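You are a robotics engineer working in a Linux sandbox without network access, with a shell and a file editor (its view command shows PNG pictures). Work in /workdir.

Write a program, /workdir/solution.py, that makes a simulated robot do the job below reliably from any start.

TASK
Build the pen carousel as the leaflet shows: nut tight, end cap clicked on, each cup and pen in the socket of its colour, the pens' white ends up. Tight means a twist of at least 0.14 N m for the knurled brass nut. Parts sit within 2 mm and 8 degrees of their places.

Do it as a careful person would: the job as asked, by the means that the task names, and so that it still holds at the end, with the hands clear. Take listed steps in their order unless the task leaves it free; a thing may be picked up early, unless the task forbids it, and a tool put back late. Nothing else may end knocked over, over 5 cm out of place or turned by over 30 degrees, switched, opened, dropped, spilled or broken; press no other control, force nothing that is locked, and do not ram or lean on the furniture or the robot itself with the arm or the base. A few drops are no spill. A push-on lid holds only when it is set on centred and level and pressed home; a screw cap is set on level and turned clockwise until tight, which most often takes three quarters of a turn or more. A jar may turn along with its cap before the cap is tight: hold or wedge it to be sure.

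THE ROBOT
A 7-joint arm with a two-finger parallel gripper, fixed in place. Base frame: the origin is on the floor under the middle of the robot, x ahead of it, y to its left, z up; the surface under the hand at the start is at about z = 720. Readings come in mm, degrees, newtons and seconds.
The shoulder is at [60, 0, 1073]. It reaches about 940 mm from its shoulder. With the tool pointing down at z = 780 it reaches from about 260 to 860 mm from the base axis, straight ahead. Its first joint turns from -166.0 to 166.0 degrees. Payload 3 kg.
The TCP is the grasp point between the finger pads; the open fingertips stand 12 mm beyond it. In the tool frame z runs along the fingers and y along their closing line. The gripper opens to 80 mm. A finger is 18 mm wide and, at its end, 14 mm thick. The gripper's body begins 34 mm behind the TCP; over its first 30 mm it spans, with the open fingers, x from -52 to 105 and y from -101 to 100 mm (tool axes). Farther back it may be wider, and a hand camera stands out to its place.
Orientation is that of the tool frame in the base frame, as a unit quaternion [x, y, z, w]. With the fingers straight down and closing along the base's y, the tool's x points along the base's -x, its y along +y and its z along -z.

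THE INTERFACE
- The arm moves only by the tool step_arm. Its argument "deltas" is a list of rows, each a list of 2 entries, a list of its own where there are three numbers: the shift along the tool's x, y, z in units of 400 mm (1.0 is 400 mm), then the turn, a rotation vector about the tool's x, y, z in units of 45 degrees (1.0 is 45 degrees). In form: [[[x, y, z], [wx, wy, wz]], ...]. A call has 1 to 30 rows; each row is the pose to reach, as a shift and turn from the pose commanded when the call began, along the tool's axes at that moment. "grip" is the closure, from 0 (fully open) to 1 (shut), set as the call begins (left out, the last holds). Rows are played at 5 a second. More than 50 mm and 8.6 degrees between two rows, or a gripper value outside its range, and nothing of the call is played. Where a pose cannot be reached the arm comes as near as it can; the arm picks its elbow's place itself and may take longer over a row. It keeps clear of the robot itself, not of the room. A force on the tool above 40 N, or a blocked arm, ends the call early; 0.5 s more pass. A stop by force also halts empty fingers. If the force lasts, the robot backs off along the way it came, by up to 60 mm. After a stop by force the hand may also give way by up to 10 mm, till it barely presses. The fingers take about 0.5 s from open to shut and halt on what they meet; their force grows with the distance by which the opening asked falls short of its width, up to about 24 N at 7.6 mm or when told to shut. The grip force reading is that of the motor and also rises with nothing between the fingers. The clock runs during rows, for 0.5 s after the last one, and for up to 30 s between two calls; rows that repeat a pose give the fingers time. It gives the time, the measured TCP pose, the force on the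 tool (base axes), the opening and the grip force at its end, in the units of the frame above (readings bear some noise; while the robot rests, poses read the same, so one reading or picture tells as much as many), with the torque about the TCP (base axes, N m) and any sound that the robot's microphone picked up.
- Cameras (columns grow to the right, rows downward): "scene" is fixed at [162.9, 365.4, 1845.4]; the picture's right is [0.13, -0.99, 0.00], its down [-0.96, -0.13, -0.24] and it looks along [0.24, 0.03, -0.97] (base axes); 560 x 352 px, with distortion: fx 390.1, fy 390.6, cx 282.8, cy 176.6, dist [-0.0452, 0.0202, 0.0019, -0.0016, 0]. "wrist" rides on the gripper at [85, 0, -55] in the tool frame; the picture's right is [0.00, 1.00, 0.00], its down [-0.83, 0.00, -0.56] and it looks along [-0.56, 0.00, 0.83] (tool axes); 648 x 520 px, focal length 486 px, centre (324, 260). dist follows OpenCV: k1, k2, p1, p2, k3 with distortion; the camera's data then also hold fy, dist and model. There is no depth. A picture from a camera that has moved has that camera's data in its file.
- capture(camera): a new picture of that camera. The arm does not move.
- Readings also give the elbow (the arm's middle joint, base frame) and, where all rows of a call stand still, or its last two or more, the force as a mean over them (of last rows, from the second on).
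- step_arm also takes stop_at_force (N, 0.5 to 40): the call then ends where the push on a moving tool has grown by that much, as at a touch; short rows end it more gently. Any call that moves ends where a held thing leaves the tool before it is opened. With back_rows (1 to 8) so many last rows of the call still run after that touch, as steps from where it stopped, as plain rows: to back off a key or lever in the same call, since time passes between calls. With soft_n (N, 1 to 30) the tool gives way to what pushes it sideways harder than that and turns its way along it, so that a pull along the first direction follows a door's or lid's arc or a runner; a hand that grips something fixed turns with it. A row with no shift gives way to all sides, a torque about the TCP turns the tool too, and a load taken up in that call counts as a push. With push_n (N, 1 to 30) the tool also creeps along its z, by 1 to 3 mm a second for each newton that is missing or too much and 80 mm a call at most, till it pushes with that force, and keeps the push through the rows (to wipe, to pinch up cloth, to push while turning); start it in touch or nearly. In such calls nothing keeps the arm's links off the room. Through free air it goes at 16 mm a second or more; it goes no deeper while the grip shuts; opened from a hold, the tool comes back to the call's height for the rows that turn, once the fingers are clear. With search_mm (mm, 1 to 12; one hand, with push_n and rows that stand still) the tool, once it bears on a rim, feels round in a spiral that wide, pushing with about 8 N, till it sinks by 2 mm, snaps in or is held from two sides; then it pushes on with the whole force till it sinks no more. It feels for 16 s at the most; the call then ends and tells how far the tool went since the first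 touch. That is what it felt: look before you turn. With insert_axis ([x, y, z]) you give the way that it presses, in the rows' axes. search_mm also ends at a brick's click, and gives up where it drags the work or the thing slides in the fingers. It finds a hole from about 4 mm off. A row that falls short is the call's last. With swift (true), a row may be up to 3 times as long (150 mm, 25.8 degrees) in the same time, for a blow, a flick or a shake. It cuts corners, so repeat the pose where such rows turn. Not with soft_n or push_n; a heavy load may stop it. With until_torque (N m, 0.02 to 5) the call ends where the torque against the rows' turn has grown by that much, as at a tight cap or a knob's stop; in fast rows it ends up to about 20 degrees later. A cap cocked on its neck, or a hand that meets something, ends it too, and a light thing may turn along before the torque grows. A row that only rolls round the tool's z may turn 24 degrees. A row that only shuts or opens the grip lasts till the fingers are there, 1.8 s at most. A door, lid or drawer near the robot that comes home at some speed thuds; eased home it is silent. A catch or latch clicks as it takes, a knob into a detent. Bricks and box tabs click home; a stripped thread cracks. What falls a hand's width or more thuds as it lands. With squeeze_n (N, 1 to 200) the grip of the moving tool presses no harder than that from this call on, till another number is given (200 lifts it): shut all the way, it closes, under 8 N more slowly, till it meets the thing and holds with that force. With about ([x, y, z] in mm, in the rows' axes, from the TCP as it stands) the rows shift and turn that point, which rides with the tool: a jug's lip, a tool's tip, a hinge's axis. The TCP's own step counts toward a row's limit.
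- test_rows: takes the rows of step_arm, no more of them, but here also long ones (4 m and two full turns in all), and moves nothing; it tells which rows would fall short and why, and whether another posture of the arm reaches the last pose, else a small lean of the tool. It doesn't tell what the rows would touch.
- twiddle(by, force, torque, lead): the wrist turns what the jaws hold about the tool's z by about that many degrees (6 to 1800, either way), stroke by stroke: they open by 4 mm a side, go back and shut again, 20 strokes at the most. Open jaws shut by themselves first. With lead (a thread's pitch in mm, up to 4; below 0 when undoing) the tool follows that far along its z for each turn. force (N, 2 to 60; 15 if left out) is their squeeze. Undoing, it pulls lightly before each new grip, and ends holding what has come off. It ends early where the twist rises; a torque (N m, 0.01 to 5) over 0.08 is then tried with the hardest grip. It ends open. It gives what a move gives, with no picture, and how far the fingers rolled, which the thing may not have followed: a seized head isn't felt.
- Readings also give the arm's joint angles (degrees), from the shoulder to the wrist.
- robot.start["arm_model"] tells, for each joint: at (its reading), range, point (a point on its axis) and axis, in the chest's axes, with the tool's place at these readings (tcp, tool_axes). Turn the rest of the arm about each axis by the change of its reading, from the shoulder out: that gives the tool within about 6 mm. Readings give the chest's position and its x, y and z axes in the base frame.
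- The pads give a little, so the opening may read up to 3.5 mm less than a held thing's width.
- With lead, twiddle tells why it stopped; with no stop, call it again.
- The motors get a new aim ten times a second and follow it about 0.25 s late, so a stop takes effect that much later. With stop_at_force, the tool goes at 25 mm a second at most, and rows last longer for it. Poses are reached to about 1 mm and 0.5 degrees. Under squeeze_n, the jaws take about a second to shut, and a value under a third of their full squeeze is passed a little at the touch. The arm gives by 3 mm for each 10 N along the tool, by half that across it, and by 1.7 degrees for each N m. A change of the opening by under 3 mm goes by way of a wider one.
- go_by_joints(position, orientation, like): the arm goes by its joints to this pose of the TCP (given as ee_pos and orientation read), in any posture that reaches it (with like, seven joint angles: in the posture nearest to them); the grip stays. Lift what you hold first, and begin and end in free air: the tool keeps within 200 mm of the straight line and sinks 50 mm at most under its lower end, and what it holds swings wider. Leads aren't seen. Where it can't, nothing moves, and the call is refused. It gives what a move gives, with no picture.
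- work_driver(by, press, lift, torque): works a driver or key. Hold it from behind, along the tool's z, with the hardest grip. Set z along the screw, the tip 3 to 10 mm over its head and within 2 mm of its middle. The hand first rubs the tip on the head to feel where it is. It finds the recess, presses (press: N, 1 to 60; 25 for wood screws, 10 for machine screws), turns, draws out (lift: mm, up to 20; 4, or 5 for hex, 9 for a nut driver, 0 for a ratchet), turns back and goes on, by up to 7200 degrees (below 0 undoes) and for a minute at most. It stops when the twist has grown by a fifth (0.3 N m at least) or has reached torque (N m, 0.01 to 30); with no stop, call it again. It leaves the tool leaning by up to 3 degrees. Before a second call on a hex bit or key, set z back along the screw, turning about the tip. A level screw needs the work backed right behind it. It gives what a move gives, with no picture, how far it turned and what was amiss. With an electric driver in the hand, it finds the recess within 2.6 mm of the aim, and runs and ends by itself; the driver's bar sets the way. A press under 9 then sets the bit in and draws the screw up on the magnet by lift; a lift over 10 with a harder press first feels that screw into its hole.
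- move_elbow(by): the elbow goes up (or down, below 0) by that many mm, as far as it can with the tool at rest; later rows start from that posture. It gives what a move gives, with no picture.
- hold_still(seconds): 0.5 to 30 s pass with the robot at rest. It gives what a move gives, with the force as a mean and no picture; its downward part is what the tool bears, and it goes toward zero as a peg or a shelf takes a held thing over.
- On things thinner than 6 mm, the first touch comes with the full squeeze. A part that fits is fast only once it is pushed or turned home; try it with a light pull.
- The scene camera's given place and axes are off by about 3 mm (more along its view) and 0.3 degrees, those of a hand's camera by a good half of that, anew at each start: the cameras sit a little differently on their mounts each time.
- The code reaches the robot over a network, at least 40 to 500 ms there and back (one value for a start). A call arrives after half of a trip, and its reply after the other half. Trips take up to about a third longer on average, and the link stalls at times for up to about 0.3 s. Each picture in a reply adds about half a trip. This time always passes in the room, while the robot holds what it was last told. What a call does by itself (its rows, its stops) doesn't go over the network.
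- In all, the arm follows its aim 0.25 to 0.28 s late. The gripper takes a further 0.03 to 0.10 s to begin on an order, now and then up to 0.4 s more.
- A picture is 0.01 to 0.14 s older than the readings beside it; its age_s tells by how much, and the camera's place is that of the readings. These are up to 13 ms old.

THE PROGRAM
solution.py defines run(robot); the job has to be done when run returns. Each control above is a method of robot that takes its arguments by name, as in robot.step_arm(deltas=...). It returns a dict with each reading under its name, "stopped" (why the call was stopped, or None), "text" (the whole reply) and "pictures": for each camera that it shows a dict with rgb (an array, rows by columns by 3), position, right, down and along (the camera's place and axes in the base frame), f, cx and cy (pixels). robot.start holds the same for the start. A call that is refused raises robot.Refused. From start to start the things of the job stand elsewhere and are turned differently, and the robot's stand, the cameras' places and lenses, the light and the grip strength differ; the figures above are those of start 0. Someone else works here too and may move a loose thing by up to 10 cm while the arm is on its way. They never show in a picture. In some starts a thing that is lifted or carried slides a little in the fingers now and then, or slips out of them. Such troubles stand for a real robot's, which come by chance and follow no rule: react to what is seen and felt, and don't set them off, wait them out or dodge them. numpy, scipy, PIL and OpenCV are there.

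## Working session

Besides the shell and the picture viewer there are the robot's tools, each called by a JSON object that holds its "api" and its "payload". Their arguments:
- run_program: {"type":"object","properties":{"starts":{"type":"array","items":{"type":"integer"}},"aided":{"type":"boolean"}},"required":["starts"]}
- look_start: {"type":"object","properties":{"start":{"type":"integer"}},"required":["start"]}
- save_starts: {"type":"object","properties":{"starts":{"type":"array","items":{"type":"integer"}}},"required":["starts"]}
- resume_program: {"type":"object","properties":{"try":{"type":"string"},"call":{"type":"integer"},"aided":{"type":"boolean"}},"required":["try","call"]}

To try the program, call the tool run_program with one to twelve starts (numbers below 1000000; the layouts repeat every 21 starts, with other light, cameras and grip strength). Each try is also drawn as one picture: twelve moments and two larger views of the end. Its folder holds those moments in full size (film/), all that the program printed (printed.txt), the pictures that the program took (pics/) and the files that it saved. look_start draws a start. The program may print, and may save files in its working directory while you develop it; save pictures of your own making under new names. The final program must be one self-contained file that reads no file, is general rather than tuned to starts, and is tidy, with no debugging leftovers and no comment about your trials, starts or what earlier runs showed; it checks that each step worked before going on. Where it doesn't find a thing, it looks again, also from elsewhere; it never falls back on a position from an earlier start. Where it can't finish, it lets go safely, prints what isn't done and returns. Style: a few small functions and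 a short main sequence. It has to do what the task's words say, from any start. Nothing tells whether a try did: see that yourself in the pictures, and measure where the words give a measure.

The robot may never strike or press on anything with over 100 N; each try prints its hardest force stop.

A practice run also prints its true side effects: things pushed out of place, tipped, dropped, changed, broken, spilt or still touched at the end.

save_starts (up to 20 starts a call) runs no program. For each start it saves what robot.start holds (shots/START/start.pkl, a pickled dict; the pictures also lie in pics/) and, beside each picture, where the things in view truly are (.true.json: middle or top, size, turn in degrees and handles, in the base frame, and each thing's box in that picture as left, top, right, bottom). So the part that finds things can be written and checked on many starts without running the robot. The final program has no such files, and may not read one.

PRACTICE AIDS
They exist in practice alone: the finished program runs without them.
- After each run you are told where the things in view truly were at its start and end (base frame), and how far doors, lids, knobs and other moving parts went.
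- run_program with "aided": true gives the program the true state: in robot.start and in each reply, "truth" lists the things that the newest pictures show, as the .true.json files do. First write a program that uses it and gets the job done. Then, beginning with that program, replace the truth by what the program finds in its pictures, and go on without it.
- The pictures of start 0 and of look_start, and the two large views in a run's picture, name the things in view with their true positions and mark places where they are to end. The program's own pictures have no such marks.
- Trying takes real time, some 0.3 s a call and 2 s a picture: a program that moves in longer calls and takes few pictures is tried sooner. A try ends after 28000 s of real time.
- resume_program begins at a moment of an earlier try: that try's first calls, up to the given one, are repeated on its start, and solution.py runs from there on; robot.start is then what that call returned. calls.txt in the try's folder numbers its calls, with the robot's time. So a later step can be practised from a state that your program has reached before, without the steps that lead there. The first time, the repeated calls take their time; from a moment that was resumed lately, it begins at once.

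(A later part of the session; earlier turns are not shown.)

View /workdir/v/a.png

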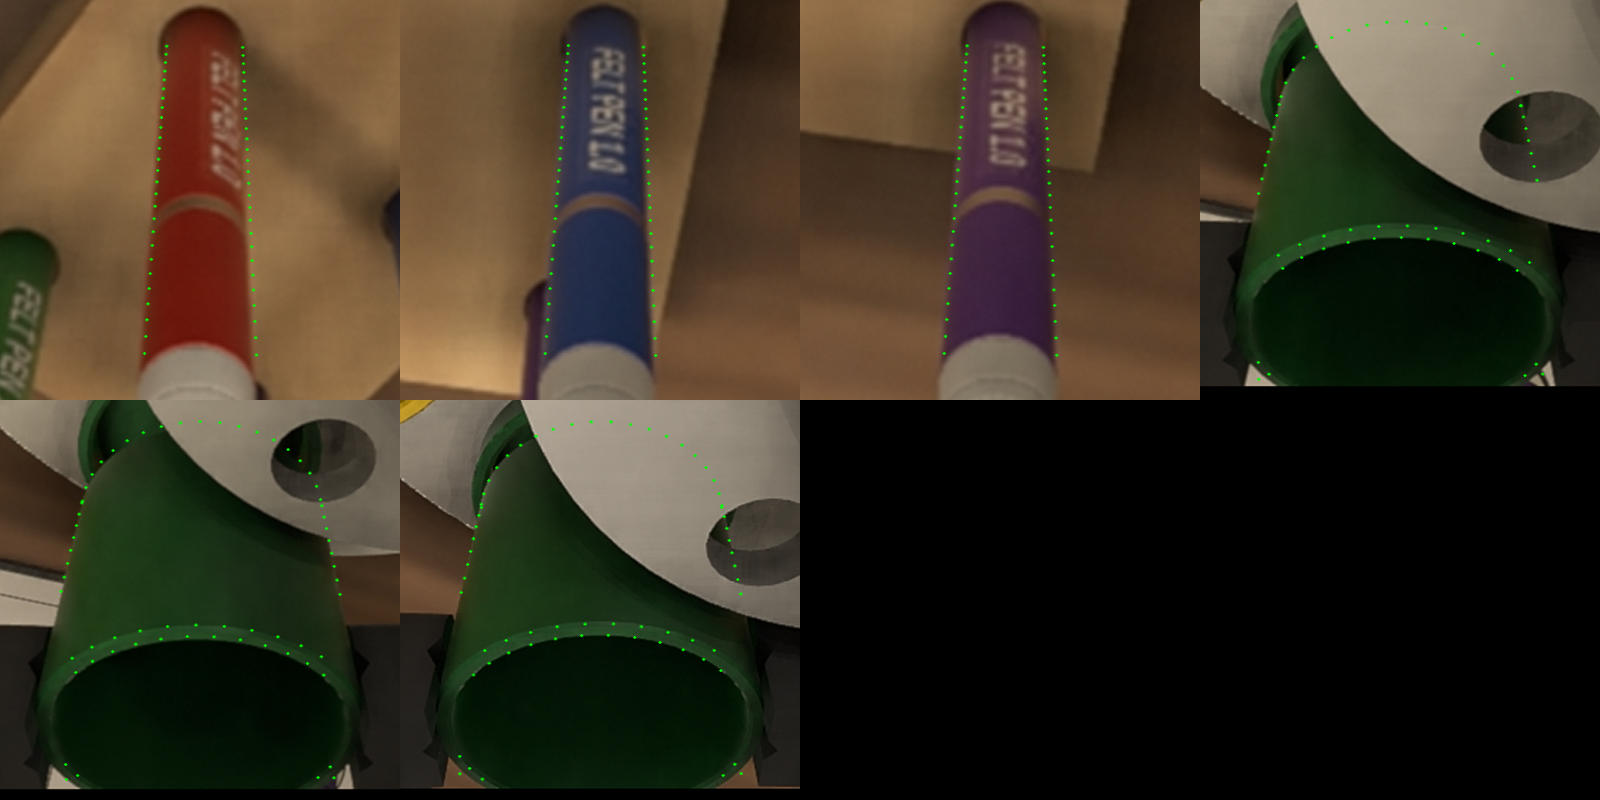

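```bash
cd /workdir && cat src/a_kit.py src/b_vision.py
```

```text
"""Builds the pen carousel: finds the parts with the wrist camera and fits them in the leaflet's order.

Lengths are in mm and angles in degrees. A pose is a 4 x 4 matrix in the base frame; a part's
origin is the middle of its underside, and its z runs up its axis.
"""
from dataclasses import dataclass, field
from functools import cached_property

import cv2
import numpy as np
from scipy.optimize import least_squares, linear_sum_assignment
from scipy.spatial.transform import Rotation

TABLE = 720.0
SHOULDER = np.array([60.0, 0.0, 1073.0])
X, Y, Z = np.eye(3)
COLOURS = ("red", "orange", "yellow", "green", "blue", "purple")  # anticlockwise on the turntable


# ---------------------------------------------------------------- geometry

def pose(position=(0, 0, 0), turn=(0, 0, 0)):
    """The pose with this position and rotation vector."""
    m = np.eye(4)
    m[:3, :3] = Rotation.from_rotvec(np.asarray(turn, float), degrees=True).as_matrix()
    m[:3, 3] = position
    return m


def apply(m, points):
    return np.asarray(points, float) @ m[:3, :3].T + m[:3, 3]


def heading(angle):
    return np.array([np.cos(np.radians(angle)), np.sin(np.radians(angle)), 0.0])


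def angle_of(vector):
    return np.degrees(np.arctan2(vector[1], vector[0]))


def wrap(angle, period=360.0):
    return (angle + period / 2) % period - period / 2


def raised(m, by):
    return pose(by * Z) @ m


def sixfold(distance, *sizes):
    return [(*(distance * heading(60 * k))[:2], *sizes) for k in range(6)]


# ---------------------------------------------------------------- the kit

@dataclass
class Shape:
    """What a kind of part looks like, in its own frame."""
    body: list                                  # stacked cylinders: radius, bottom, top
    rims: list                                  # circular edges on the axis: height, radius
    marks: list                                 # coloured annuli: tint, height, inner and outer radius
    walls: list = field(default_factory=list)   # cylinders whose sides show: radius, bottom, top
    lines: list = field(default_factory=list)   # further circular edges: x, y, height, radius
    hexes: list = field(default_factory=list)   # hexagonal edges: height, half width across flats
    bosses: list = field(default_factory=list)  # cylinders that show only in outline: x, y, radius, bottom, top
    width: float = 0.0                          # between the fingers
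    hold: float = 0.0                           # height of the TCP above the underside when gripped
    ledge: float = 0.0                          # height of the surface under the fingertips then
    mouth: float = 0.0                          # height above the table at which it meets its place
    seat: float = 0.0                           # height of the underside above the table when fitted

    @property
    def radius(self):
        return max(r for r, _, _ in self.body)

    @property
    def height(self):
        return max(top for _, _, top in self.body)


def underside(radius):
    return [(0, 0, 0, radius)]


SHAPES = {
    "turntable": Shape([(97.7, 0, 6), (11, 6, 68)], [(6, 97.7)], [("pale", 6, 0, 96), ("vivid", 13, 50, 90)],
                       lines=[(0, 0, 68, 4.35)], bosses=sixfold(70, 25.35, 6, 13.8) + sixfold(33, 9.5, 6, 11.8),
                       width=22, hold=69, mouth=128, seat=24),
    "foot": Shape([(70, 0, 8), (4, 8, 128)], [(8, 70)], [("dark", 10, 0, 67)], walls=[(4, 30, 124)]),
    "ring": Shape([(44, 0, 6), (17, 6, 16)], [(6, 44)], [("pale", 6, 0, 43)],
                  lines=sixfold(33, 6, 6.6), hexes=[(16, 11.3)], width=35, ledge=6, mouth=92, seat=76),
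    "bearing": Shape([(22, 0, 10)], [(10, 22), (10.3, 17.9), (10.3, 9)], [("grey", 10, 6, 21), ("dark", 10, 10, 17)],
                     walls=[(22, 1, 9)], width=44, mouth=128, seat=14),
    "cup": Shape([(22, 0, 42)], [(42, 22), (42, 20)], [("own", 42, 20, 22), ("own", 38, 0, 21)],
                 walls=[(22, 2, 40)], lines=underside(22), width=44, hold=40, mouth=38, seat=30),
    "nut": Shape([(13.7, 0, 14)], [(14, 13.7), (13.3, 4.35)], [("brass", 14, 6, 13)],
                 walls=[(13.7, 1, 13)], lines=underside(13.6), width=27.5, mouth=128, seat=101),
    "collar": Shape([(15, 0, 9)], [(8.5, 15), (8.2, 4.35)], [("grey", 9, 6, 14), ("wood", 5, 19, 23)],
                    walls=[(15, 1, 8)], lines=[(0, 0, 0.4, 15)], width=30, mouth=128, seat=92),
    "sleeve": Shape([(17, 0, 46)], [(45.5, 17), (45.5, 13.1)], [("wood", 46, 14, 16), ("wood", 20, 0, 16)],
                    walls=[(17, 2, 44)], lines=underside(17), width=34, hold=46, mouth=92, seat=30),
    "cap": Shape([(9, 0, 14), (4, 14, 19)], [(15.3, 8.1)], [("dark", 15, 0, 7), ("wood", 12, 14, 19)],
                 walls=[(9, 1, 13)], lines=underside(9), width=18, hold=15, mouth=128, seat=116),
    "pen": Shape([(6, 0, 135)], [(134, 5.5)], [("pale", 133, 0, 4), ("not pale", 133, 8, 11)],
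                 walls=[(6, 30, 120)], width=12, hold=128, mouth=82, seat=30),
}
PEN_IN_BLOCK = 8.0      # height of a pen's tip above the table
LEAFLET_WIDTH = 420.0

TINTS = {               # hue, saturation, and brightness relative to the table's
    "red": ((-15, 11), (0.35, 1), (0.15, 9)),
    "orange": ((11, 31), (0.6, 1), (0.2, 9)),
    "yellow": ((35, 65), (0.5, 1), (0.2, 9)),
    "green": ((85, 165), (0.25, 1), (0.1, 9)),
    "blue": ((200, 245), (0.3, 1), (0.1, 9)),
    "purple": ((252, 305), (0.25, 1), (0.1, 9)),
    "brass": ((33, 66), (0.17, 1), (0.3, 9)),
    "wood": ((12, 42), (0.17, 0.66), (0.15, 9)),
    "vivid": ((-20, 340), (0.35, 1), (0.1, 9)),
    "grey": ((-20, 340), (0, 0.22), (0, 9)),
    "dark": ((-20, 340), (0, 0.27), (0, 0.95)),
    "pale": ((-20, 340), (0, 0.22), (0.95, 9)),
}
WOOD = np.array([1.0, 0.775, 0.59])     # the table's colour in white light
PEN_HUES = dict(zip(COLOURS, (3, 21, 54, 132, -141, -108)))     # counted round the table's colour, which pens mirror


@dataclass(eq=False)
class Part:
    kind: str
    colour: str = ""
    pose: np.ndarray = None
    fitted: bool = False

    @property
    def name(self):
        return f"{self.colour} {self.kind}".strip()

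    @property
    def shape(self):
        return SHAPES[self.kind]

    @property
    def place(self):
        return self.pose[:3, 3]

    @property
    def rest(self):
        """Height of the underside while the part waits on the table."""
        return TABLE + (PEN_IN_BLOCK if self.kind == "pen" else 0)

    def columns(self):
        """The part as upright cylinders: x, y, radius, bottom, top."""
        x, y, z = self.place
        return [(x, y, r, z + low, z + high) for r, low, high in self.shape.body]


# ---------------------------------------------------------------- pictures

def finger_boxes(opening):
    """The fingers as boxes in the tool frame: lowest and highest corner."""
    half = opening / 2
    one = [((-10, half, -5), (10, half + 15, 12.5)), ((-11, half + 8, -13), (11, half + 21, -5)),
           ((-11, half + 11, -34), (11, half + 27, -13))]
    return one + [((a[0], -b[1], a[2]), (b[0], -a[1], b[2])) for a, b in one]


def box_points(box, step=1000.0):
    """Points on a box's surface, its corners among them."""
    axes = [np.linspace(a, b, int(np.ceil((b - a) / step)) + 1) for a, b in zip(*box)]
    grid = np.stack(np.meshgrid(*axes), -1).reshape(-1, 3)
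    return grid[((grid == box[0]) | (grid == box[1])).any(1)]


def unobstructed(points, eye, columns):
    """Which points the eye sees past these upright cylinders."""
    seen, ray = np.ones(len(points), bool), eye - points
    for x, y, radius, bottom, top in columns:
        enter, leave = np.sort([np.clip((z - points[:, 2]) / ray[:, 2], 0, 1) for z in (bottom + 0.2, top - 0.2)], 0)
        offset = points[:, :2] - (x, y)
        nearest = np.clip(-(offset * ray[:, :2]).sum(1) / (ray[:, :2] ** 2).sum(1), enter, leave)
        seen &= (leave <= enter) | (np.linalg.norm(offset + nearest[:, None] * ray[:, :2], axis=1) > radius - 0.2)
    return seen


def to_hsv(rgb):
    hue, saturation, value = cv2.split(cv2.cvtColor(rgb.astype(np.float32), cv2.COLOR_RGB2HSV))
    return (hue + 20) % 360 - 20, saturation, value


def grain(image):
    """Edge direction per pixel as (cos 2a, sin 2a), fading to zero where there is no clear edge."""
    level = np.log(image + 25)
    gx, gy = (cv2.Sobel(level, cv2.CV_32F, dx, 1 - dx, scale=1 / 8) for dx in (1, 0))
    xx, yy, xy = (cv2.GaussianBlur((a * b).sum(2), (0, 0), 0.7) for a, b in ((gx, gx), (gy, gy), (gx, gy)))
    return np.dstack([xx - yy, 2 * xy]) / (xx + yy + 0.05 ** 2)[..., None]


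def camera_pose(picture):
    axes = np.transpose([picture[axis] for axis in ("right", "down", "along")])
    return pose(picture["position"], Rotation.from_matrix(axes).as_rotvec(degrees=True))


class Optics:
    """What is learnt about the wrist camera: its colour cast and how it really sits on its mount."""

    def __init__(self, to_tool):
        self.to_tool = to_tool
        self.gains = np.ones(3)
        self.mount = np.zeros(6)

    def balance(self, views):
        pixels = np.vstack([view.raw[::4, ::4].reshape(-1, 3) for view in views])
        hue, saturation, _ = (channel[0] for channel in to_hsv(pixels[None]))
        wood = pixels[(hue > 10) & (hue < 40) & (saturation > 0.28) & (saturation < 0.7)]
        self.gains = WOOD / np.median(wood / wood[:, :1], axis=0)


class View:
    """One picture of the wrist camera."""

    def __init__(self, picture, opening, optics):
        self.raw = np.asarray(picture["rgb"])
        self.lens = np.array([[picture["f"], 0, picture["cx"]], [0, picture["f"], picture["cy"]], [0, 0, 1]])
        self.nominal = camera_pose(picture)
        self.opening, self.optics = opening, optics
        self.tints, self.sighted = {}, {}

    @property
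    def tool(self):
        return self.nominal @ self.optics.to_tool

    @property
    def camera(self):
        return self.nominal @ pose(self.optics.mount[:3], self.optics.mount[3:])

    def project(self, points):
        q = apply(np.linalg.inv(self.camera), points) @ self.lens.T
        return q[:, :2] / np.maximum(q[:, 2:], 1)

    @cached_property
    def image(self):
        burnt = self.raw.max(2, keepdims=True) > 250
        return cv2.GaussianBlur((self.raw * np.where(burnt, 1, self.optics.gains)).astype(np.float32), (0, 0), 0.7)

    @cached_property
    def paleness(self):
        return self.image.min(2)

    @cached_property
    def grain(self):
        return grain(self.image)

    @cached_property
    def clear(self):
        """The pixels that the fingers leave free."""
        mask = np.pad(np.ones(np.subtract(self.raw.shape[:2], 2), np.uint8), 1)
        for box in finger_boxes(self.opening):
            corners = self.project(apply(self.tool, box_points(box)))
            cv2.fillConvexPoly(mask, cv2.convexHull(corners.astype(np.int32)), 0)
        return cv2.erode(mask, np.ones((7, 7), np.uint8)).astype(np.float32)

    @cached_property
    def hsv(self):
        hue, saturation, value = to_hsv(self.image)
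        wood = (hue > 15) & (hue < 36) & (saturation > 0.25) & (saturation < 0.6)
        return hue, saturation, value / np.median(value[wood] if wood.mean() > 0.02 else value)

    def tint(self, name):
        if name.startswith("not "):
            return self.clear - self.tint(name[4:])
        if name not in self.tints:
            inside = [(channel >= low) & (channel <= high) for channel, (low, high) in zip(self.hsv, TINTS[name])]
            self.tints[name] = np.all(inside, axis=0)
        return self.tints[name] * self.clear

    def sample(self, layer, pixels):
        pixels = pixels.astype(np.float32)
        return cv2.remap(layer, pixels[None, :, 0], pixels[None, :, 1], cv2.INTER_LINEAR)[0]

    def shows(self, points, columns=()):
        """Which points are in the picture and hidden neither by a finger nor by an upright cylinder."""
        in_picture = self.sample(self.clear, self.project(points)) > 0.9
        return in_picture & unobstructed(points, self.camera[:3, 3], columns)

    def everywhere(self, parts):
        """The sightings of parts of one kind anywhere in the picture."""
        new = [part for part in parts if part not in self.sighted]
        if new:
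            eye, along = self.camera[:3, 3], self.camera[:3, 2]
            drop = eye[2] - TABLE
            self.sighted.update(sightings(self, new, eye - along * drop / along[2], 0.8 * drop))
        return self.sighted

    def flatten(self, layer, z, corner, size, cell=1.0):
        """A layer of the picture laid onto a level grid at height z."""
        plane = np.array([[cell, 0, corner[0]], [0, cell, corner[1]], [0, 0, z], [0, 0, 1]])
        warp = self.lens @ np.linalg.inv(self.camera)[:3] @ plane
        return cv2.warpPerspective(layer, warp, size, flags=cv2.INTER_LINEAR | cv2.WARP_INVERSE_MAP)


# ---------------------------------------------------------------- finding things

CELL = 1.5      # of the grids on which things are sought


def annulus(inner, outer):
    """An averaging kernel over an annulus, and the direction of each of its cells."""
    span = np.arange(-int(outer / CELL) - 1, int(outer / CELL) + 2)
    dx, dy = np.meshgrid(span, span)
    distance = np.hypot(dx, dy)
    weight = np.clip(outer / CELL + 0.5 - distance, 0, 1) * np.clip(distance - inner / CELL + 0.5, 0, 1)
    return (weight / weight.sum()).astype(np.float32), np.arctan2(dy, dx).astype(np.float32)


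def roundness(view, z, radius, corner, size):
    """For each cell of a grid, how clearly a circle at this height shows round it."""
    fine = view.flatten(view.image, z, corner - CELL / 4, (2 * size, 2 * size), CELL / 2)
    cos, sin = cv2.split(cv2.resize(grain(fine), (size, size), interpolation=cv2.INTER_AREA))
    weight, angle = annulus(radius - CELL / 2, radius + CELL / 2)
    return cv2.filter2D(cos, -1, weight * np.cos(2 * angle)) + cv2.filter2D(sin, -1, weight * np.sin(2 * angle))


def sightings(view, parts, centre, reach, count=8):
    """For parts of one kind, the places within reach of the centre that look most like each: score, x, y."""
    shape, base = parts[0].shape, parts[0].rest
    half = int((reach + shape.radius + 12) / CELL)
    corner, size = np.asarray(centre[:2]) - half * CELL, 2 * half + 1
    edges = np.mean([roundness(view, base + z, radius, corner, size) for z, radius in shape.rims], axis=0)
    edges = np.clip(edges, 0, 1) * cv2.circle(np.zeros_like(edges), (half, half), int(reach / CELL), 1, -1)
    found = {part: [] for part in parts}
    for part in parts:
        score = edges.copy()
        for tint, z, inner, outer in shape.marks:
            layer = view.tint(part.colour if tint == "own" else tint)
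            share = cv2.filter2D(view.flatten(layer, base + z, corner, (size, size), CELL), -1, annulus(inner, outer)[0])
            score *= np.clip(share, 0, 1) ** (1 / len(shape.marks))
        for _ in range(count):
            _, best, _, cell = cv2.minMaxLoc(score)
            found[part].append((best, *(corner + CELL * np.array(cell))))
            cv2.circle(score, cell, int(12 / CELL), 0, -1)
    return found


def mosaic(views, tint, corner, size, cell):
    """The share of the views in which each cell of the table's plane has this tint."""
    hits = sum(view.flatten(view.tint(tint), TABLE + 1, corner, (size, size), cell) for view in views)
    looks = sum(view.flatten(view.clear, TABLE + 1, corner, (size, size), cell) for view in views)
    return hits / np.maximum(looks, 0.5)


def find_leaflet(views, centre):
    """The pose of the leaflet's lower edge near the centre: x points away from its face, y along it."""
    cell, size = 3.0, 401
    corner = centre[:2] - cell * (size // 2)
    paper, wood = (mosaic(views, tint, corner, size, cell) for tint in ("pale", "wood"))
    length = int(LEAFLET_WIDTH / cell)
    best = (-1, None)
    for angle in angle_of(centre - SHOULDER) + np.arange(-75, 75, 1.5):
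        spin = cv2.getRotationMatrix2D((size // 2, size // 2), angle, 1)
        p, w = (cv2.warpAffine(layer, spin, (size, size)) for layer in (paper, wood))
        ends = cv2.blur(w, (8, 10))
        score = (np.roll(cv2.blur(p, (3, length)), -2, 1) * np.roll(cv2.blur(w, (5, length)), 4, 1)
                 * np.roll(1 - cv2.blur(w, (25, length)), -13, 1)
                 * (0.3 + np.roll(ends, (length // 2 + 8, -3), (0, 1)) + np.roll(ends, (-length // 2 - 8, -3), (0, 1))))
        _, value, _, at = cv2.minMaxLoc(score)
        if value > best[0]:
            best = (value, pose(centre, angle * Z) @ pose((*(cell * (np.array(at) - size // 2)), 0)))
    return best


# ---------------------------------------------------------------- measuring things

def circle(radius):
    """Points on a level circle, and its direction at each."""
    around = np.linspace(0, 2 * np.pi, int(16 + 1.2 * radius), endpoint=False)
    cos, sin = np.cos(around), np.sin(around)
    return radius * np.c_[cos, sin, 0 * cos], np.c_[-sin, cos, 0 * cos]


def outline(part, view):
    """Points on the part's edges as this view sees them, and the edges' directions, in the base frame."""
    shape, points, tangents = part.shape, [], []
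    for x, y, z, radius in [(0, 0, z, radius) for z, radius in shape.rims] + shape.lines:
        ring, along = circle(radius)
        points.append(ring + (x, y, z))
        tangents.append(along)
    eye = apply(np.linalg.inv(part.pose), view.camera[:3, 3])
    for x, y, radius, bottom, top in shape.bosses:
        ring, along = circle(radius)
        far = ring @ (eye - (x, y, 0)) < radius ** 2
        points.append(ring + (x, y, 0) + np.outer(np.where(far, top, bottom), Z))
        tangents.append(along)
    for radius, bottom, top in shape.walls:
        heights = np.linspace(bottom, top, int(5 + (top - bottom) / 4))
        spread = np.degrees(np.arccos(min(radius / np.hypot(*eye[:2]), 1)))
        for side in (-spread, spread):
            points.append(radius * heading(angle_of(eye) + side) + np.outer(heights, Z))
            tangents.append(np.tile(Z, (len(heights), 1)))
    for z, apothem in shape.hexes:
        for angle in range(0, 360, 60):
            along = heading(angle + 90)
            points.append(apothem * (heading(angle) + np.outer(np.linspace(-0.4, 0.4, 5), along)) + z * Z)
            tangents.append(np.tile(along, (5, 1)))
    return apply(part.pose, np.vstack(points)), np.vstack(tangents) @ part.pose[:3, :3].T


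def visible_outline(parts, view, others):
    """The same for several parts, without what they, the others or the fingers hide."""
    points, tangents = [], []
    for part in parts:
        p, t = outline(part, view)
        blockers = [c for q in parts if q is not part for c in q.columns()]
        blockers += [(x, y, r + 1.5, low - 1, high + 1) for q in others for x, y, r, low, high in q.columns()]
        seen = view.shows(p, blockers) & faces(part, p, view)
        points.append(p[seen])
        tangents.append(t[seen])
    return np.vstack(points), np.vstack(tangents)


def faces(part, points, view):
    """Which points the part itself doesn't hide, however it is tilted."""
    inward = np.linalg.inv(part.pose)
    local, eye = apply(inward, points), apply(inward, view.camera[:3, 3])
    solids = [(0, 0, radius, bottom, top - 0.6) for radius, bottom, top in part.shape.body] + part.shape.bosses
    return unobstructed(local, eye, solids)


def normals(view, points, tangents):
    """Where the points lie in the picture, and the direction across their edges there."""
    pixels = view.project(points)
    along = view.project(points + 0.1 * tangents) - pixels
    along /= np.linalg.norm(along, axis=1, keepdims=True) + 1e-9
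    return pixels, along[:, ::-1] * (1, -1)


def match(view, points, tangents, layer):
    """How well the picture's edges run along the given ones (-1 to 1)."""
    if len(points) < 8:
        return 0.0
    pixels, across = normals(view, points, tangents)
    doubled = np.c_[across[:, 0] ** 2 - across[:, 1] ** 2, 2 * across[:, 0] * across[:, 1]]
    return float((view.sample(layer, pixels) * doubled).sum(1).mean())


def agreement(view, parts, others=()):
    return match(view, *visible_outline(parts, view, others), view.grain)


def nearest_edges(view, layer, points, tangents, window):
    """The picture's edge beside each point, within a window of some pixels: place, normal, strength."""
    pixels, across = normals(view, points, tangents)
    steps = np.arange(-window - 1, window + 1.01, 0.25)
    profile = 0
    for shift in (-1, 0, 1):
        spots = pixels[:, None] + steps[:, None] * across[:, None] + shift * (across[:, ::-1] * (1, -1))[:, None]
        profile += np.atleast_3d(cv2.remap(layer, spots.astype(np.float32), None, cv2.INTER_CUBIC)) / 3
    slope = np.linalg.norm(profile[:, 4:] - profile[:, :-4], axis=2)
    before, here, after, steps = slope[:, :-2], slope[:, 1:-1], slope[:, 2:], steps[3:-3]
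    merit = ((here >= before) & (here > after)) * here * np.exp(-0.5 * (steps / window) ** 2)
    at = (np.arange(len(points)), merit.argmax(1))
    offset = steps[at[1]] + 0.125 * (before - after)[at] / np.minimum((before - 2 * here + after)[at], -1e-6)
    return pixels + np.clip(offset, -window, window)[:, None] * across, across, merit[at]


def shifted(frame, twist):
    """The motion, in the base frame, of a shift and turn along a frame's axes."""
    return frame @ pose(twist[:3], twist[3:]) @ np.linalg.inv(frame)


def refine(views, parts, frame, spread, others=(), windows=(5, 3, 2, 1.5), mount_spread=(0,) * 6):
    """Moves the parts, as one body, till their edges lie on those in the pictures.

    The spreads say how far the body may be off along and about the frame's axes, and the camera on its mount.
    """
    optics = views[0].optics
    spread = np.r_[spread, mount_spread]
    free, change = spread > 0, np.zeros(12)
    first_poses, first_mount = [part.pose for part in parts], optics.mount
    for window in windows:
        undo, pairs = np.linalg.inv(shifted(frame, change[:6])), []
        for view in views:
            points, tangents = visible_outline(parts, view, others)
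            if len(points):
                layer = view.paleness if parts[0].shape.bosses else view.image
                pixels, across, strength = nearest_edges(view, layer, points, tangents, window)
                pairs.append((view, apply(undo, points), pixels, across * (strength > 4)[:, None]))

        def misfit(values):
            change[free] = values
            optics.mount, motion = first_mount + change[6:], shifted(frame, change[:6])
            gaps = [((view.project(apply(motion, points)) - pixels) * across).sum(1)
                    for view, points, pixels, across in pairs]
            gaps = np.concatenate(gaps + [[]]) / (window / 3)
            return np.r_[gaps / np.sqrt(1 + gaps ** 2), values / spread[free]]

        misfit(least_squares(misfit, change[free], x_scale=spread[free], max_nfev=8).x)
        for part, first in zip(parts, first_poses):
            part.pose = shifted(frame, change[:6]) @ first


def scan(view, parts, frame, ranges, others=(), blur=1.0):
    """Moves the parts, as one body, to the best of all shifts and turns along the frame's axes in the ranges."""
    points, tangents = visible_outline(parts, view, others)
    layer = cv2.GaussianBlur(view.grain, (0, 0), blur)
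    twists = np.stack(np.meshgrid(*ranges), -1).reshape(-1, 6)
    motions = [shifted(frame, twist) for twist in twists]
    best = max(motions, key=lambda m: match(view, apply(m, points), tangents @ m[:3, :3].T, layer))
    for part in parts:
        part.pose = best @ part.pose


def socket_turn(views, turntable, others=()):
    """By how much the turntable's pose must turn for its coloured sockets to lie on those in the pictures."""
    angles, votes = np.arange(360.0), np.zeros(360)
    spots = [(70 + r * np.cos(a), r * np.sin(a), 13.5) for r in (15, 24) for a in np.arange(0, 6.28, 0.35)]
    points = np.vstack([apply(turntable.pose @ pose(turn=angle * Z), spots) for angle in angles])
    for view in views:
        seen, pixels = view.shows(points, [c for q in others for c in q.columns()]), view.project(points)
        for k, colour in enumerate(COLOURS):
            votes += np.roll((view.sample(view.tint(colour), pixels) * seen).reshape(360, -1).sum(1), -60 * k)
    return angles[votes.argmax()]


def pen_hue(views, pen, others):
    """The hue of an upright pen's near side, to compare with PEN_HUES."""
    total = np.zeros(3)
    for view in views:
        front = pen.shape.radius * heading(angle_of(view.camera[:3, 3] - pen.place))
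        points = pen.place + front + np.outer(np.linspace(0.28, 0.88, 20) * pen.shape.height, Z)
        seen = view.shows(points, [(x, y, r + 2, *ends) for q in others for x, y, r, *ends in q.columns()])
        if seen.sum() > 5:
            pixels = view.project(points[seen])
            colour = np.median(view.sample(view.image, pixels), axis=0)
            total += (colour / colour.sum() - WOOD / WOOD.sum()) * np.linalg.norm(pixels[0] - pixels[-1])
    red, green, blue = total
    return angle_of((red - (green + blue) / 2, 0.866 * (green - blue)))
```

```bash
cd /workdir && cat src/c_arm.py src/z_dev.py
```

```text
# ---------------------------------------------------------------- the hand among the things

FINGERS_DOWN = pose(turn=180 * Y)
FINGERTIP = 12.3        # beyond the TCP
PALM = 34.0             # behind the TCP
STRETCHES = (195.0, 708.0)      # from the shoulder to the wrist
ROLLS = (-100.0, 205.0)
HAND = np.vstack([box_points(box, 7.0) for box in (
    ((-23, -103, -75), (23, 103, -PALM)), ((-27, -103, -115), (27, 103, -75)),      # body
    ((-53, -17, -80), (-27, 17, -42)),                                              # box on its side
    ((76, -14, -82), (108, 14, -48)), ((27, -6, -98), (55, 6, -78)), ((55, -6, -88), (76, 6, -68)),  # camera
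    ((-36, -91, -150), (36, -30, -110)))]                                           # cuff
    + [45 * heading(angle) - z * Z for angle in range(0, 360, 10) for z in range(106, 200, 10)])


def tool_pose(position, yaw, tilt=0.0):
    """Fingers down. Yaw 0 has the camera on the -x side; a positive tilt lifts the camera's side."""
    return pose(position, yaw * Z) @ pose(turn=tilt * Y) @ FINGERS_DOWN


def azimuth(position):
    return angle_of(position - SHOULDER)


def roll_of(tool):
    """The wrist's turn: 0 with the camera toward the robot."""
    return wrap(angle_of(tool[:, 1]) - 90 - azimuth(tool[:3, 3]) - 45) + 45


def wrist_of(tool):
    axis = tool[:3, 2]
    flange = tool[:3, 3] - 210 * axis
    inward = SHOULDER - flange - axis * ((SHOULDER - flange) @ axis)
    return flange + 88 * inward / np.linalg.norm(inward)


def stretch(tool):
    return np.linalg.norm(wrist_of(tool) - SHOULDER)


def path(start, end):
    """Poses from start to end, a row apart and eased at both ends, that turn the wrist the way its range allows."""
    ends = []
    for tool in (start, end):
        yaw = azimuth(tool[:3, 3]) + roll_of(tool)
        lean = Rotation.from_matrix((pose(turn=-yaw * Z) @ tool @ FINGERS_DOWN)[:3, :3]).as_rotvec(degrees=True)
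        ends.append(np.r_[tool[:3, 3], yaw, lean])
    change = ends[1] - ends[0]
    row = np.arange(int(max(np.linalg.norm(change[:3]) / 40, np.linalg.norm(change[3:]) / 8) + 2.7))
    pace = np.minimum(1, np.minimum((row + 1) / 2, (len(row) - row - 0.5) / 2.5))
    least = min(350, *(np.hypot(*(e[:2] - SHOULDER[:2])) for e in ends))
    poses = []
    for state in ends[0] + np.outer(pace.cumsum() / pace.sum(), change):
        out = state[:2] - SHOULDER[:2]
        state[:2] += out * max(0, least / np.hypot(*out) - 1)
        poses.append(pose(state[:3], state[3] * Z) @ pose(turn=state[4:]) @ FINGERS_DOWN)
    return poses


class Obstacles:
    """Upright cylinders, and convex solids given as a frame and the planes that bound them in it."""

    def __init__(self, columns, solids):
        self.columns, self.solids = np.array(columns).reshape(-1, 5), solids

    def gap(self, points):
        """The least distance of the points from anything, if they come straight down to their places."""
        low, high = points.min(0) - 40, points.max(0) + 40
        x, y, radius, _, top = self.columns.T
        near = (x + radius > low[0]) & (x - radius < high[0]) & (y + radius > low[1]) & (y - radius < high[1])
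        x, y, radius, _, top = self.columns[near & (top > low[2])].T
        beside = np.hypot(points[:, :1] - x, points[:, 1:2] - y) - radius
        gaps = [np.maximum(beside, points[:, 2:] - top).min(initial=40)]
        for frame, planes in self.solids:
            local = apply(np.linalg.inv(frame), points)
            gaps.append((local @ planes[:, :3].T - planes[:, 3]).max(1).min())
        return min(gaps)

    def clearance(self, tool, opening):
        """The least gap that the hand, its fingers and the forearm leave."""
        hand = apply(tool, HAND)
        fingers = apply(tool, np.vstack([box_points(box, 6.0) for box in finger_boxes(opening)]))
        forearm = wrist_of(tool) + np.outer(np.linspace(0, 0.3, 8), SHOULDER - wrist_of(tool))
        under_arm = np.vstack([forearm + 45 * heading(angle) - 60 * Z for angle in range(0, 360, 45)])
        return min(self.gap(hand), self.gap(fingers), self.gap(under_arm), hand[:, 2].min() - TABLE)


def ranked(tools, obstacles, opening, lift=0.0, roll=0.0):
    """The tool poses in reach, best first, each with its clearance. They must also be in reach when lifted."""
    scored = []
    for tool in tools:
        near, *_, far = sorted(stretch(raised(tool, by)) for by in (0, lift / 2, lift))
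        if STRETCHES[0] < near and far < STRETCHES[1] and ROLLS[0] < roll_of(tool) < ROLLS[1]:
            clearance = obstacles.clearance(tool, opening)
            tilt = np.degrees(np.arccos(np.clip(-tool[2, 2], -1, 1)))
            cost = (-4 * min(clearance, 4) - min(clearance, 12) + 0.3 * tilt + 0.2 * max(0, far - 680, 220 - near)
                    + 0.01 * abs(roll_of(tool) - roll) + 0.05 * max(0, abs(roll_of(tool) - 45) - 120))
            scored.append((cost, clearance, tool))
    return [(clearance, tool) for _, clearance, tool in sorted(scored, key=lambda entry: entry[0])]


# ---------------------------------------------------------------- the arm

class Trouble(Exception):
    """A step didn't go as it should."""


class Slipped(Trouble):
    """The held part left the fingers."""


def turn_between(a, b):
    return Rotation.from_matrix(a[:3, :3].T @ b[:3, :3]).as_rotvec(degrees=True)


class Arm:
    """Moves the tool. Rows count from the commanded pose, the aim, which the readings only scatter round."""

    def __init__(self, robot):
        self.robot = robot
        self.bias, self.pairs = np.zeros(3), []
        self.read(robot.start)
        self.optics = Optics(np.linalg.inv(camera_pose(robot.start["pictures"]["wrist"])) @ self.tool)

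    @property
    def position(self):
        return self.tool[:3, 3]

    def read(self, reply, aim=None):
        """Takes in a reply. Without an aim, or far from it, the measured pose becomes the aim."""
        self.tool = pose(reply["ee_pos"] - self.bias, Rotation.from_quat(reply["orientation"]).as_rotvec(degrees=True))
        self.opening, self.elbow = reply["gripper_width"], np.array(reply["elbow"])
        self.aim = self.tool
        if aim is not None:
            error = self.position - aim[:3, 3]
            if np.linalg.norm(error) < 5 and np.linalg.norm(turn_between(aim, self.tool)) < 1:
                self.aim = pose(0.2 * np.clip(error, -1, 1)) @ aim
        if "left the tool" in str(reply.get("stopped")):
            raise Slipped("it slipped out of the fingers")
        return reply

    def rows(self, poses):
        rows, last = [], np.zeros(3)
        for p in poses:
            turn = turn_between(self.aim, p)
            if np.linalg.norm(turn - last) > 180:
                turn -= 360 * turn / np.linalg.norm(turn)
            rows.append([(apply(np.linalg.inv(self.aim), p[:3, 3]) / 400).tolist(), (turn / 45).tolist()])
            last = turn
        return rows

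    def step(self, poses, **options):
        reply, aim = self.robot.step_arm(deltas=self.rows(poses), **options), poses[-1]
        if "on the row's line" in str(reply["stopped"]):
            way = aim[:3, 3] - self.aim[:3, 3]
            aim = pose(way * (way @ (reply["ee_pos"] - self.bias - aim[:3, 3])) / (way @ way + 1e-9)) @ aim
        elif reply["stopped"] or "push_n" in options:
            aim = None
        return self.read(reply, aim)

    def reaches(self, poses):
        picked = poses[::-1][::len(poses) // 30 + 1][::-1]
        return not self.robot.test_rows(deltas=self.rows(picked)).get("would fall short")

    def follow(self, poses, opening=None):
        """Moves through free air."""
        options = {} if opening is None else {"grip": float(np.clip(1 - opening / 80, 0, 1))}
        for first in range(0, len(poses), 21):
            reply = self.step(poses[first:first + 21], **options)
            if reply["stopped"]:
                raise Trouble(f"the arm was stopped: {reply['stopped']}")

    def move(self, tool, opening=None):
        self.follow(path(self.aim, tool), opening)

    def lift_elbow(self):
        """Brings an elbow that has wandered sideways back over the arm."""
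        if abs((self.elbow - SHOULDER) @ heading(azimuth(wrist_of(self.tool)) + 90)) > 30:
            self.read(self.robot.move_elbow(by=150), self.aim)

    def rise_to(self, height):
        if height > self.aim[2, 3] + 0.5:
            self.move(raised(self.aim, height - self.aim[2, 3]))

    def feel(self, position, step, force):
        """Goes straight to a position in short rows. True if it got there without the push growing by that force."""
        way = position - self.aim[:3, 3]
        shares = np.linspace(0, 1, int(np.linalg.norm(way) / step) + 2)[1:]
        poses = [pose(way * share) @ self.aim for share in shares]
        return not any(self.step(poses[first:first + 30], stop_at_force=force)["stopped"]
                       for first in range(0, len(poses), 30))

    def push(self, force, rows=2, **options):
        """Presses straight down."""
        return self.step([self.aim] * rows, push_n=force, insert_axis=(-self.aim[2, :3]).tolist(), **options)

    def grip(self, opening):
        self.follow([self.aim], opening)

    def look(self):
        view = View(self.robot.capture(camera="wrist")["pictures"]["wrist"], self.opening, self.optics)
        self.pairs.append((view.nominal, self.position + self.bias))
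        return view

    def learn_bias(self):
        """Tells the constant error of the position readings from the camera's offset, by the pictures so far."""
        terms = np.vstack([np.c_[camera[:3, :3], np.eye(3)] for camera, _ in self.pairs] + [0.3 * np.eye(3, 6, 3)])
        gaps = np.concatenate([reading - camera[:3, 3] for camera, reading in self.pairs] + [np.zeros(3)])
        self.optics.to_tool[:3, 3], bias = np.linalg.lstsq(terms, gaps, rcond=None)[0].reshape(2, 3)
        self.tool, self.aim = (pose(self.bias - bias) @ tool for tool in (self.tool, self.aim))
        self.bias = bias


# ---- development logging
import pickle, time, traceback, functools
np.set_printoptions(suppress=True)
class Spy:
    def __init__(s, robot): s.r = robot; s.start = robot.start; s.Refused = robot.Refused; s.n = 0; s.depth = 0; s.clock = 0; s.f = open('log.txt', 'w'); s.calls = []
    def say(s, t): s.f.write(f"{s.n:4d} {' ' * s.depth}{t}\n"); s.f.flush()
    def __getattr__(s, name):
        def call(**kw):
            r = getattr(s.r, name)(**kw); s.n += 1
            s.calls.append((name, kw, {k: v for k, v in r.items() if k not in ('pictures', 'truth')}))
            if name == 'capture': s.say('PIC')
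            elif name == 'test_rows': s.say('test ' + str(r.get('would fall short'))[:150])
            else:
                s.clock = r['clock']
                known = ('clock', 'ee_pos', 'orientation', 'ft_force', 'ft_torque', 'gripper_width', 'gripper_force', 'joint angles', 'elbow', 'chest position', 'chest axes', 'stops so far', "joints allow a turn about the tool's z of", 'truth', 'mean force')
                extra = '|'.join(l for l in r['text'].split('\n') if l.split(':')[0] not in known).replace("the force on the tool changed by as much as was asked; the commanded pose now lies on the row's line, as far along as the tool got", 'touch')[:300]
                s.say(f". {name[:4]}{len(kw.get('deltas', []))} { {k: np.round(v, 2).tolist() for k, v in kw.items() if k != 'deltas'} or ''} {r['ee_pos']} F{r['ft_force']} w{r['gripper_width']} j{r['joint angles'][2]:.0f} {extra}")
            return r
        return call
SPY = None
def brief(v):
    if isinstance(v, Part): return v.name + (str(v.place.round(1)) + '%.1f' % angle_of(v.pose[:, 0]) if v.pose is not None else '')
    if isinstance(v, np.ndarray) and v.shape == (4, 4): return f"{v[:3, 3].round(1)}roll{roll_of(v):.0f}tilt{np.degrees(np.arcsin(v[2, 0])):.1f}"
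    if isinstance(v, (list, tuple)): return '[' + ','.join(brief(x) for x in v[:3]) + ']'
    if isinstance(v, (float, np.floating)): return '%.2f' % v
    return str(v) if isinstance(v, (int, bool, str, np.bool_)) or v is None else ''
def traced(f, enter=False):
    @functools.wraps(f)
    def g(*a, **k):
        if enter: SPY.say(f"> {f.__name__} {' '.join(brief(x) for x in a)} t={SPY.clock:.0f}")
        SPY.depth += 1
        try: r = f(*a, **k)
        except Exception as e:
            SPY.say(f"! {f.__name__} {e!r}"); raise
        finally: SPY.depth -= 1
        more = ''
        if f.__name__ == 'measure_held': m = a[0].in_tool; more = f"in_tool {m[:3, 3].round(2)} axis {np.degrees(m[:2, 2]).round(1)}"
        if f.__name__ == 'measure_carousel': more = brief(a[0].turntable if a[0].turntable.fitted else a[0].foot)
        if f.__name__ == 'survey': more = f"{a[0].arm.optics.mount.round(2)} bias {a[0].arm.bias.round(2)} cam {np.linalg.inv(a[0].arm.optics.to_tool)[:3, 3].round(2)}"
        if f.__name__ == 'first_in_reach': more = 'clear %.1f' % [c for c, t in a[1] if t is r][0]
        SPY.say(f"< {f.__name__} {' '.join(brief(x) for x in a if isinstance(x, Part) )} = {brief(r)} {more} {AG or ''}"); AG.clear()
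        return r
    return g
def state(job): return dict(parts={p.name: (None if p.pose is None else p.pose.round(5).tolist(), p.fitted) for p in job.parts}, solids={k: [x.round(5).tolist() for x in v] for k, v in job.solids.items()}, gains=job.arm.optics.gains.tolist(), to_tool=job.arm.optics.to_tool.tolist(), mount=job.arm.optics.mount.tolist(), bias=job.arm.bias.tolist(), held=job.held and job.held.name, in_tool=None if job.in_tool is None else job.in_tool.tolist())
STATES = {}
_look = Bench.look
def look(job):
    v = _look(job); STATES[SPY.n] = dict(state(job), tool=job.arm.tool.tolist(), opening=job.arm.opening); return v
Bench.look = look
_agreement = agreement
AG = []
def agreement(*a):
    r = _agreement(*a); AG.append(round(r, 2)); return r
for _c in (Bench, Job):
    for _n in 'identify calibrate locate measure_carousel measure_held first_in_reach take best_turn sort_pens lower check is_fitted'.split():
        if _n in _c.__dict__: setattr(_c, _n, traced(_c.__dict__[_n]))
    for _n in 'survey search pick insert tighten press_cap fit set_aside put_down make_room withdraw inspect stand_up'.split():
        if _n in _c.__dict__: setattr(_c, _n, traced(_c.__dict__[_n], True))
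_run = run
def run(robot):
    global SPY
    SPY = Spy(robot)
    try: (globals().get('dev_run') or _run)(SPY)
    except Exception: print(traceback.format_exc()[-900:])
    print('calls', SPY.n, 'clock', SPY.clock, 'cpu', round(time.process_time()))
    pickle.dump((SPY.calls, STATES), open('calls.pkl', 'wb'))
```

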